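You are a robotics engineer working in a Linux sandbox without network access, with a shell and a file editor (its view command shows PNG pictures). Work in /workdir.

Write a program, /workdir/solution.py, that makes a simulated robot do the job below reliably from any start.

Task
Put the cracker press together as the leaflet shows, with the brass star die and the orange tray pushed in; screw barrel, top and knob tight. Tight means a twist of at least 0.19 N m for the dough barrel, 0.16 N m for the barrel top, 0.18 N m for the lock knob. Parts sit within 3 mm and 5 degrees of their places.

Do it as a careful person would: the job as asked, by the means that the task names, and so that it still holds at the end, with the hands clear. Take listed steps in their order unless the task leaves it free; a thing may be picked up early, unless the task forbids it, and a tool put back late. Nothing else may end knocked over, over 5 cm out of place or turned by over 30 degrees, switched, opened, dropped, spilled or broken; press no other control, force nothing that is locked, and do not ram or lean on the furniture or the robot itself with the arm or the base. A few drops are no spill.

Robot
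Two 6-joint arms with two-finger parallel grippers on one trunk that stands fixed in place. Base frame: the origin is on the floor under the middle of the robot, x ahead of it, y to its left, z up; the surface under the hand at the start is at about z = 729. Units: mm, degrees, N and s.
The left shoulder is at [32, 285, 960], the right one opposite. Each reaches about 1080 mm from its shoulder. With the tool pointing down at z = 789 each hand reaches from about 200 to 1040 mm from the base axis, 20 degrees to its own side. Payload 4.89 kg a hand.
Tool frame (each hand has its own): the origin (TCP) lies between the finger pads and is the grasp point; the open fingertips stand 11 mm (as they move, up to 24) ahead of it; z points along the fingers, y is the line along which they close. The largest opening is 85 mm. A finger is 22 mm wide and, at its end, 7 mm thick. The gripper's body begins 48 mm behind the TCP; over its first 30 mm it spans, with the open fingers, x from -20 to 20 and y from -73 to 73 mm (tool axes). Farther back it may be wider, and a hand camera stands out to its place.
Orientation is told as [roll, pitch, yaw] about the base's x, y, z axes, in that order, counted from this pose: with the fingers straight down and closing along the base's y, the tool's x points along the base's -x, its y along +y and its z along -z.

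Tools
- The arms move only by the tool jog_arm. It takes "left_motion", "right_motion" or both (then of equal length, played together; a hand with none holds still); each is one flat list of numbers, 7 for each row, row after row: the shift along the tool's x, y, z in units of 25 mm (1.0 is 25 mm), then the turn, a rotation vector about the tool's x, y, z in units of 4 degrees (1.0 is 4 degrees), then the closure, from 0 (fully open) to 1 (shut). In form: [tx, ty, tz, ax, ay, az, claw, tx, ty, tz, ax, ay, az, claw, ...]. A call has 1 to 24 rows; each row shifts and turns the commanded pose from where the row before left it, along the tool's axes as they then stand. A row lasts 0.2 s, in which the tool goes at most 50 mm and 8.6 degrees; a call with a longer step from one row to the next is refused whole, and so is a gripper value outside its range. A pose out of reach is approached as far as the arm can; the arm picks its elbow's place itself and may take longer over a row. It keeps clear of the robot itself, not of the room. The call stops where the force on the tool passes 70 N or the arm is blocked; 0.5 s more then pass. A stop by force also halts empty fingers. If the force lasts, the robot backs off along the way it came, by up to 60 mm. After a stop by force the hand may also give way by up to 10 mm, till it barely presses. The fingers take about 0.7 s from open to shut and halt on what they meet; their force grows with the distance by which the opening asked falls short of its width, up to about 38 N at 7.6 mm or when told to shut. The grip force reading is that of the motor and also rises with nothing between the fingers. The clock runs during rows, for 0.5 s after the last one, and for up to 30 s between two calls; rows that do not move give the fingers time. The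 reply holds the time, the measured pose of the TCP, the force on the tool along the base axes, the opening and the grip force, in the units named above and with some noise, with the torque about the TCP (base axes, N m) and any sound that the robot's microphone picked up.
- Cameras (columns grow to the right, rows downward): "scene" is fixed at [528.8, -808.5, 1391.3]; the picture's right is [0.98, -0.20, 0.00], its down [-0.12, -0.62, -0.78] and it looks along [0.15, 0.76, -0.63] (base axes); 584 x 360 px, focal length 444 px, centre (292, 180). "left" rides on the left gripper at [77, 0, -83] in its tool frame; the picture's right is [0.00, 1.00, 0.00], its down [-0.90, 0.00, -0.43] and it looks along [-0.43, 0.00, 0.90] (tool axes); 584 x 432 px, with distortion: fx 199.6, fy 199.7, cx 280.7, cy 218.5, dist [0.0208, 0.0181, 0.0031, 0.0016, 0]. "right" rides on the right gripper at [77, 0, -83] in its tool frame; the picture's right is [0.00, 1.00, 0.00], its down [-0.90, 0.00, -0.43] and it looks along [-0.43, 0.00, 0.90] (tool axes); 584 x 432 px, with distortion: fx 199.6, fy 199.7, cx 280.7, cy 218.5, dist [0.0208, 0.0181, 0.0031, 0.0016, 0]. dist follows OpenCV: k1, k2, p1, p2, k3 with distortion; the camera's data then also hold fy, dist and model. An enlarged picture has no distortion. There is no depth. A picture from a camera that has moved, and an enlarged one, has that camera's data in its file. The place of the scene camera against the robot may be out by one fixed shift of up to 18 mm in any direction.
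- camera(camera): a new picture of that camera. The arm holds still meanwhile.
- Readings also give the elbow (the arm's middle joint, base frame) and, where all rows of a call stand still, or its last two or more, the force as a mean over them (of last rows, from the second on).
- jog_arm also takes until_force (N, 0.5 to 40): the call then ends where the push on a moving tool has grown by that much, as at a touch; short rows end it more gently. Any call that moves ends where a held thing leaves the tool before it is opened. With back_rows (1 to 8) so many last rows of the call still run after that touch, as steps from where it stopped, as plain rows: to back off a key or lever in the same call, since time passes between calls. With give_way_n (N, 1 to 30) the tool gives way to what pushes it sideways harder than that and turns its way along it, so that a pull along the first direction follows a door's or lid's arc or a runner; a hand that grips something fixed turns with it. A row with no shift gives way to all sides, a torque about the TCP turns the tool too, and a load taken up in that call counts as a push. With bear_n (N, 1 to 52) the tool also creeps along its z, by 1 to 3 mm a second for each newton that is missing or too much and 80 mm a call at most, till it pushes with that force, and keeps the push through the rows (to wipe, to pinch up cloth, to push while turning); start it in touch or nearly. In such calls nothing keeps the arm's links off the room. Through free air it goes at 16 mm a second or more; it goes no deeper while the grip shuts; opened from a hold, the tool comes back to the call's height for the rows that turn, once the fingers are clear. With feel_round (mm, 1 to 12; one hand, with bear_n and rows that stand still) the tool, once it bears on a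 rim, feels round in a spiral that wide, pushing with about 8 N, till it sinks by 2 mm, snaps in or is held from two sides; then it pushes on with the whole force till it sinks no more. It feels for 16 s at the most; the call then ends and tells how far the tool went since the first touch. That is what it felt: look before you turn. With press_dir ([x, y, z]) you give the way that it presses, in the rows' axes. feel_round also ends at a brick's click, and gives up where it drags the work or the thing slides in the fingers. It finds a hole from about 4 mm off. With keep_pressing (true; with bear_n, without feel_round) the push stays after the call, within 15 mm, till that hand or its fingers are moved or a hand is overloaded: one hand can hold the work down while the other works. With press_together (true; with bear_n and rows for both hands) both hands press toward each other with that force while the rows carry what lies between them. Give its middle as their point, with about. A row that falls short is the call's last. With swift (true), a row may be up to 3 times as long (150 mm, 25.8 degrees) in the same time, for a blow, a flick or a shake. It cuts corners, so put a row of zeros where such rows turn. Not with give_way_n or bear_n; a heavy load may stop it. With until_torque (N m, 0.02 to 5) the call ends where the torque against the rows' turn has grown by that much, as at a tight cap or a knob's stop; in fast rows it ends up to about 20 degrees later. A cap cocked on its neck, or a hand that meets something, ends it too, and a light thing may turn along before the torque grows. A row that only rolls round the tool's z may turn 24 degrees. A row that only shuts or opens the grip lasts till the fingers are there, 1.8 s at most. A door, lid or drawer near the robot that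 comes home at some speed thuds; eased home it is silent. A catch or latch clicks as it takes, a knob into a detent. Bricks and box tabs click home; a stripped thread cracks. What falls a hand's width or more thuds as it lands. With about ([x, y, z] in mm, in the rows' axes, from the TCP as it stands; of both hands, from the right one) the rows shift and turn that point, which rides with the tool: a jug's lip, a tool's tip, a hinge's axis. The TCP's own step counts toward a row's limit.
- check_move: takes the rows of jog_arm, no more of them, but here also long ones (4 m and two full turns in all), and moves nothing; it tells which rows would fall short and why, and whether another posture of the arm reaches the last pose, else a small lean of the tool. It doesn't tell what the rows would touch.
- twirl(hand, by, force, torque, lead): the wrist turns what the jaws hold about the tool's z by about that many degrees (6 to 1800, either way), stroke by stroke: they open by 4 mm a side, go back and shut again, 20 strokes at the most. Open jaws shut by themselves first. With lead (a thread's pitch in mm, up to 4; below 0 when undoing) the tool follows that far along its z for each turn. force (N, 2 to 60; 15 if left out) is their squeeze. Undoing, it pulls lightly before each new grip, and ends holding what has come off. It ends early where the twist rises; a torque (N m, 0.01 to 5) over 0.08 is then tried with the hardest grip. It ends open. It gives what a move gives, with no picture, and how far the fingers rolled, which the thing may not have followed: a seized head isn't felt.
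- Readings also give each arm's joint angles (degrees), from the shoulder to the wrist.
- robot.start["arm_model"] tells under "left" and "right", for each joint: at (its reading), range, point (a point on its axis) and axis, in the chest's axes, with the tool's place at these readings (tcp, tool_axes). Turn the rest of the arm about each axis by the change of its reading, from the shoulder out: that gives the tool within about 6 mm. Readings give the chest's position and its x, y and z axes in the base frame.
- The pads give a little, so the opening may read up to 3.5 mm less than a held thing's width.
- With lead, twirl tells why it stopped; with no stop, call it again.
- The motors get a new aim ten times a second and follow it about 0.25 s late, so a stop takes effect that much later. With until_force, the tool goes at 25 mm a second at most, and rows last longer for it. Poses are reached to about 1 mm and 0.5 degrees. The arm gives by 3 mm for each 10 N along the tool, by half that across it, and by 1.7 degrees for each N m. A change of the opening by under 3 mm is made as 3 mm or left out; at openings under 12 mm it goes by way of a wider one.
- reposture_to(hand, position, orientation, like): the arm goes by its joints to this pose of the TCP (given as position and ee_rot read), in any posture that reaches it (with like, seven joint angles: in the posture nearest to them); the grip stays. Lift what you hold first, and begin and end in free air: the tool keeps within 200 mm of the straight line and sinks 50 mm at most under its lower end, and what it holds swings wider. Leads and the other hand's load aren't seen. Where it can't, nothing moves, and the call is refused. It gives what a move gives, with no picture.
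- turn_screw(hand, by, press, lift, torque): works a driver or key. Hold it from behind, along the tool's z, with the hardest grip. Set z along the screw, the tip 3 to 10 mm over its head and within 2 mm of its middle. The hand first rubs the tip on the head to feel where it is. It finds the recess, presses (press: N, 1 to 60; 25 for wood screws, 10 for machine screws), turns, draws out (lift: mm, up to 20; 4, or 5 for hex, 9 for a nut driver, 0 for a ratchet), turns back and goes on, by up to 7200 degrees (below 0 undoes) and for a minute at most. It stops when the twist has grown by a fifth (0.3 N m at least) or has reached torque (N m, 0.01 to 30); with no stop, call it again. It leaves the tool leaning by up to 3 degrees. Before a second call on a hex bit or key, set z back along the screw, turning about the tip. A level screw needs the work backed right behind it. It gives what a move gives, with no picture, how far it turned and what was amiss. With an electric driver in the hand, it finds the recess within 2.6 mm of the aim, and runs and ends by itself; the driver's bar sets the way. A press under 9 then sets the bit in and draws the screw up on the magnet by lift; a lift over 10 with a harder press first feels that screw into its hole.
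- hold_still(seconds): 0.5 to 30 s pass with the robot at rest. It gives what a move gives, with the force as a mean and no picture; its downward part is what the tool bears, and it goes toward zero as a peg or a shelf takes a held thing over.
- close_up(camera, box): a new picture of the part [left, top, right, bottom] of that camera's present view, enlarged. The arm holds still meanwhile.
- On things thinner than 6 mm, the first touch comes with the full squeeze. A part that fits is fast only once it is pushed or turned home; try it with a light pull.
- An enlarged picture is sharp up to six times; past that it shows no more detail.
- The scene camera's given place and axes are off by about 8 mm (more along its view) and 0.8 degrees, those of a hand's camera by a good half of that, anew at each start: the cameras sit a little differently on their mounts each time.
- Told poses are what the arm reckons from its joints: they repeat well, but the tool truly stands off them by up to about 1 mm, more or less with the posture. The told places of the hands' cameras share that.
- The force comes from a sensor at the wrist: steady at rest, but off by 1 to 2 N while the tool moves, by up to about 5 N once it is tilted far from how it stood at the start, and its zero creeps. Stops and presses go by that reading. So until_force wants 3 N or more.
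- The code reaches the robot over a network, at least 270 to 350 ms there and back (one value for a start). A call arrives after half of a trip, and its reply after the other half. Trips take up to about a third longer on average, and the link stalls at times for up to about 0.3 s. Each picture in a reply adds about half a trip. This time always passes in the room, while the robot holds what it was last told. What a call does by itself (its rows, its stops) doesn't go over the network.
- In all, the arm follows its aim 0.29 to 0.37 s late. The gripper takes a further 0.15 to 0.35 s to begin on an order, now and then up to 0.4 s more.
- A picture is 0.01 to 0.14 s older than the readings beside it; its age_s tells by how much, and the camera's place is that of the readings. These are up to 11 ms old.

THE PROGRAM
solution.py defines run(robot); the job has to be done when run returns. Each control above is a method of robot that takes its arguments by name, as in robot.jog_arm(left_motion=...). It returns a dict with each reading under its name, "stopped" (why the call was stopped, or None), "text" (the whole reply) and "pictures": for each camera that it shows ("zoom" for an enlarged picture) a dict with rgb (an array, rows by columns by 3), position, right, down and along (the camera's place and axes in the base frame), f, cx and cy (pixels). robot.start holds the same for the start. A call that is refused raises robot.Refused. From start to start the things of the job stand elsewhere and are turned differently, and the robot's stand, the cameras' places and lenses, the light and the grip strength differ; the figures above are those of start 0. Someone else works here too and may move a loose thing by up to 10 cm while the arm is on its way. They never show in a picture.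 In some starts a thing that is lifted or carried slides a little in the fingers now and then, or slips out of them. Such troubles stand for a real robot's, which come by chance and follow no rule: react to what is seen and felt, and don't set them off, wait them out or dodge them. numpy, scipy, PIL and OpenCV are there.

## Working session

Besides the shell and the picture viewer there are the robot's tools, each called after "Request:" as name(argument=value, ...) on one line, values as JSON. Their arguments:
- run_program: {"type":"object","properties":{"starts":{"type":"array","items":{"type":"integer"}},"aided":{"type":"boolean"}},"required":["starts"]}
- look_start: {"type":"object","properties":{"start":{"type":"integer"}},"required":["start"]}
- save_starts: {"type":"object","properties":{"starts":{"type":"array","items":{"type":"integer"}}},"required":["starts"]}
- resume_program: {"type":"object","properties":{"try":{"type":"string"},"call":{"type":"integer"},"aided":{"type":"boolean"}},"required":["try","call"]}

Start 0 reads:
clock: 0.0
left_position: [598.9, 169.4, 1046.0]
left_ee_rot: [0.0, -0.1, -0.1]
left_ft_force: [0.0, 0.0, 0.0]
left_torque: [0.0, 0.0, 0.0]
left_width: 85.1
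left_grasp_force: 0.2
left_joint angles: [11.9, 13.1, 0.0, 89.6, 102.8, 90.0, 11.8]
left_elbow: [153.1, 392.8, 1374.0]
right_position: [526.6, -432.8, 1015.6]
right_ee_rot: [0.0, 0.0, 0.0]
right_ft_force: [0.0, 0.0, 0.0]
right_torque: [0.0, 0.0, 0.0]
right_width: 85.1
right_grasp_force: 0.1
right_joint angles: [-18.3, -3.2, 0.0, 112.1, 108.9, 90.0, -18.3]
right_elbow: [40.0, -405.9, 1384.1]
chest position: [-0.0, 0.1, 960.1]
chest axes: [[1.0, 0.0001, 0.0], [-0.0001, 1.0, 0.0], [0.0, 0.0, 1.0]]
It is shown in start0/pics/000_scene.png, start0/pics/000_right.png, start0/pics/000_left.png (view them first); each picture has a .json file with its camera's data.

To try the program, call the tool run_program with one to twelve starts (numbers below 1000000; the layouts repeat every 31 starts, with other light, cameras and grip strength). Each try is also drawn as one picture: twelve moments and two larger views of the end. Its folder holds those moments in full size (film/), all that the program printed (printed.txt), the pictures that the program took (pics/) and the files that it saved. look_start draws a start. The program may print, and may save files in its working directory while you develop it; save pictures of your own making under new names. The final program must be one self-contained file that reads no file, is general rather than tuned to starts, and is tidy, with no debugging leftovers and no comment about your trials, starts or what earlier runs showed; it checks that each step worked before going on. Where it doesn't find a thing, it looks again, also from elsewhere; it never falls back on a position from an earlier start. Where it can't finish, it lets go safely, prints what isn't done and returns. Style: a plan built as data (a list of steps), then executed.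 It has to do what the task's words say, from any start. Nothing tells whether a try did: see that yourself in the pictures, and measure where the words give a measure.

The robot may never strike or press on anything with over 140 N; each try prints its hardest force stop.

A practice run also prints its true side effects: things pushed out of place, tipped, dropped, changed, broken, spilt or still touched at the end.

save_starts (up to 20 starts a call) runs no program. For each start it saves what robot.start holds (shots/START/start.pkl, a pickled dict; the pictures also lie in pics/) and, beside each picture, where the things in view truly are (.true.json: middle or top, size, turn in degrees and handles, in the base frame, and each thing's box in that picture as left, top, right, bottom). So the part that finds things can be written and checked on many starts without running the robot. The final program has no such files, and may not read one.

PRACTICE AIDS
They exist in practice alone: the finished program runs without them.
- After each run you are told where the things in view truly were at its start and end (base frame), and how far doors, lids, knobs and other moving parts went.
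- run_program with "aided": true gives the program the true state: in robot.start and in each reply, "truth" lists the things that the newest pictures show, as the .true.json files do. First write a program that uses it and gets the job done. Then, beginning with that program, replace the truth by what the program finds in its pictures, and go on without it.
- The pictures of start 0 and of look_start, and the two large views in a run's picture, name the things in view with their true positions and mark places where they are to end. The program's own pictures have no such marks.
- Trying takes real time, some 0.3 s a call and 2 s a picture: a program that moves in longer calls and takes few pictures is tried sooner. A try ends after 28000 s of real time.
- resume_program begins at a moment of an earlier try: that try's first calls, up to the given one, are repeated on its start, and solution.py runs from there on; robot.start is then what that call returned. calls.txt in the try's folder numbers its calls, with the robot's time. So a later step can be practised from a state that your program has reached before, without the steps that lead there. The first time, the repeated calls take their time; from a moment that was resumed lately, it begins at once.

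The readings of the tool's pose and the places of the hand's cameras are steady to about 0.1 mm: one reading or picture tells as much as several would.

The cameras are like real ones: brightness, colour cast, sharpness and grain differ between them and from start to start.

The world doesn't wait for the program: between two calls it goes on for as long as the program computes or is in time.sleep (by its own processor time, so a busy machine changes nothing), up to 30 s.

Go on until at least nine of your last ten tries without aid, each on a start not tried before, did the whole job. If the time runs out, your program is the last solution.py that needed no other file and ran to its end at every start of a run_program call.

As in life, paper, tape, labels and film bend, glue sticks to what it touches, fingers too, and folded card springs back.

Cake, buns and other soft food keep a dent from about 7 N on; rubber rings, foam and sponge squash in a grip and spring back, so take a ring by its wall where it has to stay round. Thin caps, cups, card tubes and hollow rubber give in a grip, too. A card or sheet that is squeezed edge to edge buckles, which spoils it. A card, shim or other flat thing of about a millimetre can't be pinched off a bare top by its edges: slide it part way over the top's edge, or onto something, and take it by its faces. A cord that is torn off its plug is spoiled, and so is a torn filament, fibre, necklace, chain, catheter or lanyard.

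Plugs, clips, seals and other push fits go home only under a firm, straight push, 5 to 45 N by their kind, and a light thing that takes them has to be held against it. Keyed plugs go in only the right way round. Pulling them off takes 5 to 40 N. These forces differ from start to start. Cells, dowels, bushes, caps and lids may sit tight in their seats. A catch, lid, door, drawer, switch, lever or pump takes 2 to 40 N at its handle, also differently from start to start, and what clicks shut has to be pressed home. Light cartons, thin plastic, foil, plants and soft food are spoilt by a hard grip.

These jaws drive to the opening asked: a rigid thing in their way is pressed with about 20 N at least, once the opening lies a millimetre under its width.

```bash
cd /workdir; ls -laR . | head -50; cat start0/pics/*.json; nproc; free -g; python3 -c "import cv2, scipy, numpy; print(cv2.__version__, scipy.__version__, numpy.__version__)"; pip list 2>/dev/null
```

```text
.:
total 16
drwxr-xr-x  4 agent agent 4096 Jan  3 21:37 .
drwxr-xr-x 22 root  root  4096 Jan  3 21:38 ..
drwxr-xr-x  2 agent agent 4096 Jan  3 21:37 pics
drwxr-xr-x  3 agent agent 4096 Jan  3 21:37 start0

./pics:
total 8
drwxr-xr-x 2 agent agent 4096 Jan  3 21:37 .
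drwxr-xr-x 4 agent agent 4096 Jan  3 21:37 ..

./start0:
total 12
drwxr-xr-x 3 agent agent 4096 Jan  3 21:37 .
drwxr-xr-x 4 agent agent 4096 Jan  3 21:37 ..
drwxr-xr-x 2 agent agent 4096 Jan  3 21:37 pics

./start0/pics:
total 964
drwxr-xr-x 2 agent agent   4096 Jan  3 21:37 .
drwxr-xr-x 3 agent agent   4096 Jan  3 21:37 ..
-rw-r--r-- 1 agent agent    269 Jan  1  1970 000_left.json
-rw-r--r-- 1 agent agent 360973 Jan  1  1970 000_left.png
-rw-r--r-- 1 agent agent    269 Jan  1  1970 000_right.json
-rw-r--r-- 1 agent agent 329844 Jan  1  1970 000_right.png
-rw-r--r-- 1 agent agent    191 Jan  1  1970 000_scene.json
-rw-r--r-- 1 agent agent 267273 Jan  1  1970 000_scene.png
{"position": [521.4, 170.1, 1129.7], "right": [0.0014, 1.0, 0.0004], "down": [0.902, -0.0014, 0.4317], "along": [0.4317, -0.0003, -0.902], "f": 199.6, "cx": 280.7, "cy": 218.5, "fy": 199.7, "dist": [0.0208, 0.0181, 0.0031, 0.0016, 0], "model": "radial", "age_s": 0.042}{"position": [450.2, -432.7, 1098.0], "right": [-0.0003, 1.0, 0.0007], "down": [0.9026, -0.0, 0.4305], "along": [0.4305, 0.0007, -0.9026], "f": 199.6, "cx": 280.7, "cy": 218.5, "fy": 199.7, "dist": [0.0208, 0.0181, 0.0031, 0.0016, 0], "model": "radial", "age_s": 0.037}{"position": [528.8, -808.5, 1391.3], "right": [0.98, -0.1991, 0.0], "down": [-0.125, -0.6151, -0.7785], "along": [0.155, 0.7629, -0.6277], "f": 443.7, "cx": 292.0, "cy": 180.0, "age_s": 0.1}2
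               total        used        free      shared  buff/cache   available
Mem:               3           0           3           0           0           3
Swap:              0           0           0
4.12.0 1.16.1 2.3.5
```

View /workdir/start0/pics/000_scene.png

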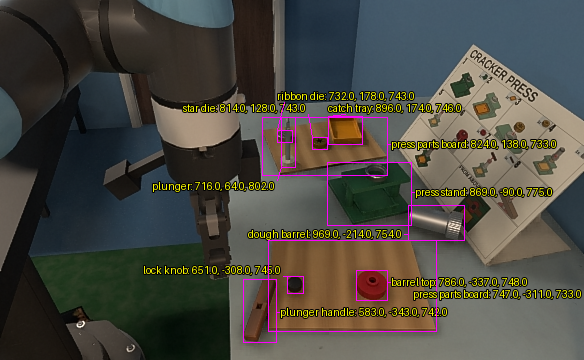

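View /workdir/start0/pics/000_right.png

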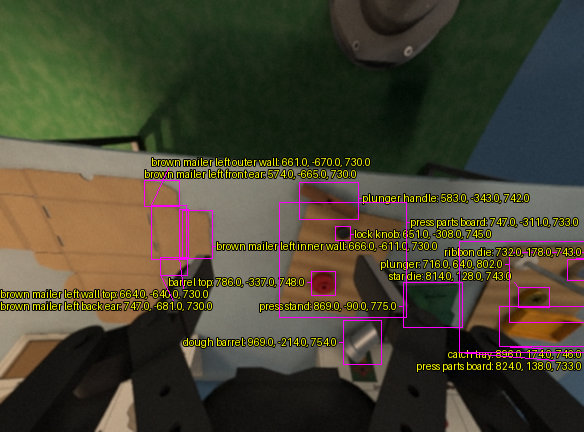

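View /workdir/start0/pics/000_left.png

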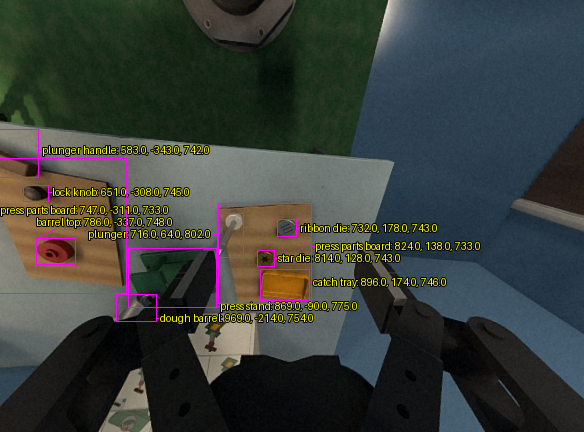

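```bash
cd /workdir; cat > solution.py <<'EOF'
def run(robot):
    print({k:v for k,v in robot.start.items() if k!='pictures'})
    for box in ([400,30,584,150],[390,100,574,215],[400,160,584,280],[430,50,530,120],[490,80,584,150],[400,100,500,170],[470,130,570,200],[420,170,530,260],[320,150,420,230],[255,105,390,180],[235,240,400,345],[400,195,475,250]):
        r=robot.close_up(camera='scene',box=box)
    print(r['text'])
EOF
```

```text
(no output)
```

Request:
run_program(starts=[0], aided=true)

```text
start 0: the program ran to its end; ended at 6 s after 12 calls; force stops 0; side effects: none; picture: runs/001_start0/film.png
truly, at the start (base frame, mm): press stand middle [869.0, -90.0, 775.0], turned -174.0 degrees; catch tray middle [896.0, 174.0, 746.0], turned 172.0 degrees; star die middle [814.0, 128.0, 743.0], turned 93.0 degrees; plunger middle [716.0, 64.0, 802.0], turned 79.0 degrees; plunger handle middle [583.0, -343.0, 742.0], turned 64.0 degrees; dough barrel middle [969.0, -214.0, 754.0], turned -131.0 degrees; barrel top middle [786.0, -337.0, 748.0], turned 152.0 degrees; lock knob middle [651.0, -308.0, 745.0], turned 147.0 degrees; ribbon die middle [732.0, 178.0, 743.0], turned -62.0 degrees; brown mailer left inner wall middle [666.0, -611.0, 730.0], turned to 0.0 degrees (shut 90.0, open 0.0); brown mailer left front ear middle [574.0, -665.0, 730.0], turned to -0.0 degrees (shut 90.0, open 0.0); brown mailer left wall top middle [664.0, -640.0, 730.0], turned to 0.0 degrees (shut 90.0, open 0.0); press parts board middle [747.0, -311.0, 733.0], turned -102.0 degrees; press parts board middle [824.0, 138.0, 733.0], turned -87.0 degrees; brown mailer left outer wall middle [661.0, -670.0, 730.0], turned to 0.0 degrees (shut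 90.0, open 0.0); brown mailer left back ear middle [747.0, -681.0, 730.0], turned to 0.0 degrees (shut 90.0, open 0.0)
truly, at the end (base frame, mm): press stand middle [869.0, -90.0, 775.0], turned -174.0 degrees; catch tray middle [896.0, 174.0, 746.0], turned 172.0 degrees; star die middle [814.0, 128.0, 743.0], turned 93.0 degrees; plunger middle [716.0, 64.0, 802.0], turned 79.0 degrees; plunger handle middle [583.0, -343.0, 742.0], turned 64.0 degrees; dough barrel middle [969.0, -214.0, 754.0], turned -131.0 degrees; barrel top middle [786.0, -337.0, 748.0], turned 152.0 degrees; lock knob middle [651.0, -308.0, 745.0], turned 147.0 degrees; ribbon die middle [732.0, 178.0, 743.0], turned -62.0 degrees; brown mailer left inner wall middle [666.0, -611.0, 730.0], turned to 0.0 degrees (shut 90.0, open 0.0); brown mailer left front ear middle [574.0, -665.0, 730.0], turned to -0.0 degrees (shut 90.0, open 0.0); brown mailer left wall top middle [664.0, -640.0, 730.0], turned to 0.0 degrees (shut 90.0, open 0.0); press parts board middle [747.0, -311.0, 733.0], turned -102.0 degrees; press parts board middle [824.0, 138.0, 733.0], turned -87.0 degrees; brown mailer left outer wall middle [661.0, -670.0, 730.0], turned to 0.0 degrees (shut 90.0, open 0.0); brown mailer left back ear middle [747.0, -681.0, 730.0], turned to 0.0 degrees (shut 90.0, open 0.0)
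truly, parts that move: brown mailer left inner wall turns from 90 (shut) to 0 (open) degrees: 0 at the start, 0 to 0 on the way, 0 at the end; brown mailer left front ear turns from 90 (shut) to 0 (open) degrees: -0 at the start, -0 to -0 on the way, -0 at the end; brown mailer left wall top turns from 90 (shut) to 0 (open) degrees: 0 at the start, 0 to 0 on the way, 0 at the end; brown mailer left outer wall turns from 90 (shut) to 0 (open) degrees: 0 at the start, 0 to 0 on the way, 0 at the end; brown mailer left back ear turns from 90 (shut) to 0 (open) degrees: 0 at the start, 0 to 0 on the way, 0 at the end
les': [[580.0, -643.0, 730.0]], 'moves': 'turns', 'axis': [1.0, -0.09, 0.0], 'pivot': [570.0, -692.0, 730.0], 'now': -0.0, 'shut_open': [90.0, 0.0]}, {'name': 'brown mailer left wall top', 'centre': [664.0, -640.0, 730.0], 'moves': 'turns', 'axis': [1.0, -0.09, 0.0], 'pivot': [663.0, -644.0, 730.0], 'now': 0.0, 'shut_open': [90.0, 0.0]}, {'name': 'press parts board', 'centre': [747.0, -311.0, 733.0], 'size': [200.0, 280.0, 8.0], 'yaw': -102.0, 'tilt': 0, 'foot_top_z': [729.0, 737.0]}, {'name': 'press parts board', 'centre': [824.0, 138.0, 733.0], 'size': [200.0, 280.0, 8.0], 'yaw': -87.0, 'tilt': 0, 'foot_top_z': [729.0, 737.0]}, {'name': 'brown mailer left outer wall', 'centre': [661.0, -670.0, 730.0], 'moves': 'turns', 'axis': [1.0, -0.09, 0.0], 'pivot': [659.0, -697.0, 730.0], 'now': 0.0, 'shut_open': [90.0, 0.0]}, {'name': 'brown mailer left back ear', 'centre': [747.0, -681.0, 730.0], 'handles': [[745.0, -658.0, 730.0]], 'moves': 'turns', 'axis': [1.0, -0.09, 0.0], 'pivot': [747.0, -708.0, 730.0], 'now': 0.0, 'shut_open': [90.0, 0.0]}], 'arm_model': {'left': {'at': [11.9, 13.09, 0.0, 89.59, 102.75, 90.01, 11.82], 'range': [[-170.0, 170.0], [-95.0, 112.0],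 [0.0, 0.0], [2.0, 164.0], [-66.0, 273.0], [-170.0, 170.0], [-175.0, 175.0]], 'point': [[60.0, 420.0, 0.0], [31.5, 285.0, 0.0], [31.5, 285.0, 0.0], [152.7, 393.3, 414.0], [527.0, 314.4, 327.9], [500.8, 190.2, 327.9], [598.8, 169.5, 228.0]], 'axis': [[0.0, 0.0, -1.0], [0.2062, 0.9785, 0.0], [0.0, 0.0, 0.0], [0.2062, 0.9785, 0.0], [-0.2062, -0.9785, 0.0], [0.9785, -0.2062, 0.0013], [-0.0013, 0.0, 1.0]], 'slides': [False, False, False, False, False, False, False], 'tcp': [598.9, 169.5, 86.0], 'tool_axes': [[-1.0, 0.0014, -0.0013], [0.0014, 1.0, 0.0], [0.0013, 0.0, -1.0]]}, 'right': {'at': [-18.27, -3.21, 0.0, 112.09, 108.88, 90.0, -18.28], 'range': [[-170.0, 170.0], [-95.0, 112.0], [0.0, 0.0], [2.0, 164.0], [-66.0, 273.0], [-170.0, 170.0], [-175.0, 175.0]], 'point': [[60.0, -420.0, 0.0], [103.3, -289.0, 0.0], [103.3, -289.0, 0.0], [39.6, -405.9, 424.3], [391.8, -522.1, 297.5], [431.6, -401.5, 297.5], [526.6, -432.9, 197.5]], 'axis': [[0.0, 0.0, 1.0], [0.3134, 0.9496, 0.0], [0.0, 0.0, 0.0], [0.3134, 0.9496, 0.0], [-0.3134, -0.9496, 0.0], [-0.9496, 0.3134, -0.0002], [0.0002, 0.0, -1.0]], 'slides': [False, False, False, False, False, False, False], 'tcp': [526.6, -432.9, 55.5], 'tool_axes': [[-1.0, -0.0002, -0.0002], [-0.0002, 1.0, 0.0], [0.0002, 0.0, -1.0]]}}}
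6.54 times; it has an f, cx and cy of its own
```

Request:
save_starts(starts=[0,1,2,3,4,5,6,7,8,9,10,11,12,13,14,15])

```text
shots/0: start.pkl, pics/000_scene.true.json, pics/000_right.true.json, pics/000_left.true.json
shots/1: start.pkl, pics/000_scene.true.json, pics/000_right.true.json, pics/000_left.true.json
shots/2: start.pkl, pics/000_scene.true.json, pics/000_right.true.json, pics/000_left.true.json
shots/3: start.pkl, pics/000_scene.true.json, pics/000_right.true.json, pics/000_left.true.json
shots/4: start.pkl, pics/000_scene.true.json, pics/000_right.true.json, pics/000_left.true.json
shots/5: start.pkl, pics/000_scene.true.json, pics/000_right.true.json, pics/000_left.true.json
shots/6: start.pkl, pics/000_scene.true.json, pics/000_right.true.json, pics/000_left.true.json
shots/7: start.pkl, pics/000_scene.true.json, pics/000_right.true.json, pics/000_left.true.json
shots/8: start.pkl, pics/000_scene.true.json, pics/000_right.true.json, pics/000_left.true.json
shots/9: start.pkl, pics/000_scene.true.json, pics/000_right.true.json, pics/000_left.true.json
shots/10: start.pkl, pics/000_scene.true.json, pics/000_right.true.json, pics/000_left.true.json
shots/11: start.pkl, pics/000_scene.true.json, pics/000_right.true.json, pics/000_left.true.json
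shots/12: start.pkl, pics/000_scene.true.json, pics/000_right.true.json, pics/000_left.true.json
shots/13: start.pkl, pics/000_scene.true.json, pics/000_right.true.json, pics/000_left.true.json
shots/14: start.pkl, pics/000_scene.true.json, pics/000_right.true.json, pics/000_left.true.json
shots/15: start.pkl, pics/000_scene.true.json, pics/000_right.true.json, pics/000_left.true.json
```

```bash
cd /workdir; ls runs/001_start0 runs/001_start0/*/; python3 -c "
import json
for t in json.load(open('shots/0/pics/000_scene.true.json')): print(t)
"; cat runs/001_start0/calls.txt; head -c 5000 runs/001_start0/printed.txt
```

```text
runs/001_start0:
calls.txt
film
film.png
pics
printed.txt
solution.py

runs/001_start0/film/:
00_0s.png
01_0s.png
02_0s.png
03_5s.png
04_5s.png
05_5s.png
06_5s.png
07_5s.png
08_5s.png
09_6s.png
10_6s.png
11_6s.png

runs/001_start0/pics/:
000_left.json
000_left.png
000_right.json
000_right.png
000_scene.json
000_scene.png
001_zoom.json
001_zoom.png
002_zoom.json
002_zoom.png
003_zoom.json
003_zoom.png
004_zoom.json
004_zoom.png
005_zoom.json
005_zoom.png
006_zoom.json
006_zoom.png
007_zoom.json
007_zoom.png
008_zoom.json
008_zoom.png
009_zoom.json
009_zoom.png
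010_zoom.json
010_zoom.png
011_zoom.json
011_zoom.png
013_zoom.json
013_zoom.png
time_s
things
1 0.2 s close_up
2 0.7 s close_up
3 1.2 s close_up
4 1.6 s close_up
5 2.1 s close_up
6 2.6 s close_up
7 3.1 s close_up
8 3.5 s close_up
9 4.0 s close_up
10 4.5 s close_up
11 5.0 s close_up
12 5.5 s close_up
{'stopped': None, 'text': 'clock: 0.0\nleft_position: [598.9, 169.4, 1046.0]\nleft_ee_rot: [0.0, -0.1, -0.1]\nleft_ft_force: [0.0, 0.0, 0.0]\nleft_torque: [0.0, 0.0, 0.0]\nleft_width: 85.1\nleft_grasp_force: 0.2\nleft_joint angles: [11.9, 13.1, 0.0, 89.6, 102.8, 90.0, 11.8]\nleft_elbow: [153.1, 392.8, 1374.0]\nright_position: [526.6, -432.8, 1015.6]\nright_ee_rot: [0.0, 0.0, 0.0]\nright_ft_force: [0.0, 0.0, 0.0]\nright_torque: [0.0, 0.0, 0.0]\nright_width: 85.1\nright_grasp_force: 0.1\nright_joint angles: [-18.3, -3.2, 0.0, 112.1, 108.9, 90.0, -18.3]\nright_elbow: [40.0, -405.9, 1384.1]\nchest position: [-0.0, 0.1, 960.1]\nchest axes: [[1.0, 0.0001, 0.0], [-0.0001, 1.0, 0.0], [0.0, 0.0, 1.0]]', 'clock': 0.0, 'left_position': [598.9, 169.4, 1046.0], 'left_ee_rot': [0.0, -0.1, -0.1], 'left_ft_force': [0.0, 0.0, 0.0], 'left_torque': [0.0, 0.0, 0.0], 'left_width': 85.1, 'left_grasp_force': 0.2, 'left_joint angles': [11.9, 13.1, 0.0, 89.6, 102.8, 90.0, 11.8], 'left_elbow': [153.1, 392.8, 1374.0], 'right_position': [526.6, -432.8, 1015.6], 'right_ee_rot': [0.0, 0.0, 0.0], 'right_ft_force': [0.0, 0.0, 0.0], 'right_torque': [0.0, 0.0, 0.0], 'right_width': 85.1, 'right_grasp_force': 0.1, 'right_joint angles': [-18.3, -3.2, 0.0, 112.1, 108.9, 90.0, -18.3], 'right_elbow': [40.0, -405.9, 1384.1], 'chest position': [-0.0, 0.1, 960.1], 'chest axes': [[1.0, 0.0001, 0.0], [-0.0001, 1.0, 0.0], [0.0, 0.0, 1.0]], 'truth': [{'name': 'press stand', 'centre': [869.0, -90.0, 775.0], 'size': [140.0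, 150.0, 92.0], 'yaw': -174.0, 'tilt': 0, 'foot_top_z': [729.0, 821.0]}, {'name': 'catch tray', 'centre': [896.0, 174.0, 746.0], 'size': [76.0, 116.0, 18.0], 'yaw': 172.0, 'tilt': 0, 'foot_top_z': [737.0, 755.0]}, {'name': 'star die', 'centre': [814.0, 128.0, 743.0], 'size': [40.0, 40.0, 13.0], 'yaw': 93.0, 'tilt': 0, 'foot_top_z': [737.0, 750.0]}, {'name': 'plunger', 'centre': [716.0, 64.0, 802.0], 'size': [36.0, 36.0, 131.0], 'yaw': 79.0, 'tilt': 0, 'foot_top_z': [737.0, 868.0]}, {'name': 'plunger handle', 'centre': [583.0, -343.0, 742.0], 'size': [116.0, 24.0, 16.0], 'yaw': 64.0, 'tilt': 12, 'foot_top_z': [729.0, 755.0]}, {'name': 'dough barrel', 'centre': [969.0, -214.0, 754.0], 'size': [56.0, 56.0, 100.0], 'yaw': -131.0, 'tilt': 94, 'foot_top_z': [712.0, 796.0]}, {'name': 'barrel top', 'centre': [786.0, -337.0, 748.0], 'size': [54.0, 54.0, 22.0], 'yaw': 152.0, 'tilt': 0, 'foot_top_z': [737.0, 759.0]}, {'name': 'lock knob', 'centre': [651.0, -308.0, 745.0], 'size': [28.0, 28.0, 17.0], 'yaw': 147.0, 'tilt': 0, 'foot_top_z': [737.0, 754.0]}, {'name': 'ribbon die', 'centre': [732.0, 178.0, 743.0], 'size': [40.0, 40.0, 13.0], 'yaw': -62.0, 'tilt': 0, 'foot_top_z': [737.0, 750.0]}, {'name': 'brown mailer left inner wall', 'centre': [666.0, -611.0, 730.0], 'handles': [[668.0, -593.0, 730.0]], 'moves': 'turns', 'axis': [1.0, -0.09, 0.0], 'pivot': [664.0, -637.0, 730.0], 'now': 0.0, 'shut_open': [90.0, 0.0]}, {'name': 'brown mailer left front ear', 'centre': [574.0, -665.0, 730.0], 'handles': [[580.0, -643.0, 730.0]], 'moves': 'turns', 'axis': [1.0, -0.09, 0.0], 'pivot': [570.0, -692.0, 730.0], 'now': -0.0, 'shut_open': [90.0, 0.0]}, {'name': 'brown mailer left wall top', 'centre': [664.0, -640.0, 730.0], 'moves': 'turns', 'axis': [1.0, -0.09, 0.0], 'pivot': [663.0, -644.0,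 730.0], 'now': 0.0, 'shut_open': [90.0, 0.0]}, {'name': 'press parts board', 'centre': [747.0, -311.0, 733.0], 'size': [200.0, 280.0, 8.0], 'yaw': -102.0, 'tilt': 0, 'foot_top_z': [729.0, 737.0]}, {'name': 'press parts board', 'centre': [824.0, 138.0, 733.0], 'size': [200.0, 280.0, 8.0], 'yaw': -87.0, 'tilt': 0, 'foot_top_z': [729.0, 737.0]}, {'name': 'brown mailer left outer wall', 'centre': [661.0, -670.0, 730.0], 'moves': 'turns', 'axis': [1.0, -0.09, 0.0], 'pivot': [659.0, -697.0, 730.0], 'now': 0.0, 'shut_open': [90.0, 0.0]}, {'name': 'brown mailer left back ear', 'centre': [747.0, -681.0, 730.0], 'handles': [[745.0, -658.0, 730.0]], 'moves': 'turns', 'axis': [1.0, -0.09, 0.0], 'pivot': [747.0, -708.0, 730.0], 'now': 0.0, 'shut_open': [90.0, 0.0]}], 'arm_model': {'left': {'at': [11.9, 13.09, 0.0, 89.59, 102.75, 90.01, 11.82], 'range': [[-170.0, 170.0], [-95.0, 112.0], [0.0, 0.0], [2.0, 164.0], [-66.0, 273.0], [-170.0, 170.0], [-175.0, 175.0]], 'point': [[60.0, 420.0, 0.0], [31.5, 285.0, 0.0], [31.5, 285.0, 0.0], [152.7, 393.3, 414.0], [527.0, 314.4, 327.9], [500.8, 190.2, 327.9], [598.8, 169.5, 228.0]], 'axis': [[0.0, 0.0, -1.0], [0.2062, 0.9785, 0.0], [0.0, 0.0, 0.0], [0.2062, 0.9785, 0.0], [-0.2062, -0.9785, 0.0], [0.9785, -0.2062, 0.0013], [-0.0013, 0.0, 1.0]], 'slides': [False, False, False, False, False, False, False], 'tcp': [598.9, 169.5, 86.0], 'tool_axes': [[-1.0, 0.0014, -0.0013], [0.0014, 1.0, 0.0], [0.0013, 0.0, -1.0]]}, 'right': {'at': [-18.27, -3.21, 0.0, 112.09, 108.88, 90.0, -18.28], 'range': [[-170.0, 170.0], [-95.0, 112.0], [0.0, 0.0], [2.0, 164.0], [-66.0, 273.0], [-170.0, 170.0], [-175.0, 175.0]], 'point': [[60.0, -420.0, 0.0], [103.3, -289.0, 0.0
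```

```bash
cd /workdir; mkdir -p tools tmp; cat > tools/mont.py <<'EOF'
import sys
from PIL import Image, ImageDraw
def mont(files,out,cols=3,w=None):
    ims=[Image.open(f).convert('RGB') for f in files]
    if w: ims=[i.resize((w,int(i.height*w/i.width)),Image.LANCZOS) for i in ims]
    W=max(i.width for i in ims);H=max(i.height for i in ims)
    rows=(len(ims)+cols-1)//cols
    M=Image.new('RGB',(W*cols,H*rows))
    for k,i in enumerate(ims):
        M.paste(i,(W*(k%cols),H*(k//cols)))
        ImageDraw.Draw(M).text((W*(k%cols)+3,H*(k//cols)+3),'/'.join(files[k].split('/')[-3:]),fill=(255,255,0))
    M.save(out)
if __name__=='__main__':
    mont(sys.argv[4:],sys.argv[1],int(sys.argv[2]),int(sys.argv[3]) or None)
EOF
python3 tools/mont.py tmp/a.png 3 0 runs/001_start0/pics/*zoom.png; python3 tools/mont.py tmp/b.png 3 0 shots/{1,2,3,4,5,6,7,8,9,10,11,12}/pics/000_scene.png; cat runs/001_start0/pics/001_zoom.json
```

```text
{"position": [528.8, -808.5, 1391.3], "right": [0.98, -0.1991, 0.0], "down": [-0.125, -0.6151, -0.7785], "along": [0.155, 0.7629, -0.6277], "f": 1331.0, "cx": -292.0, "cy": 450.0, "age_s": 0.11}
```

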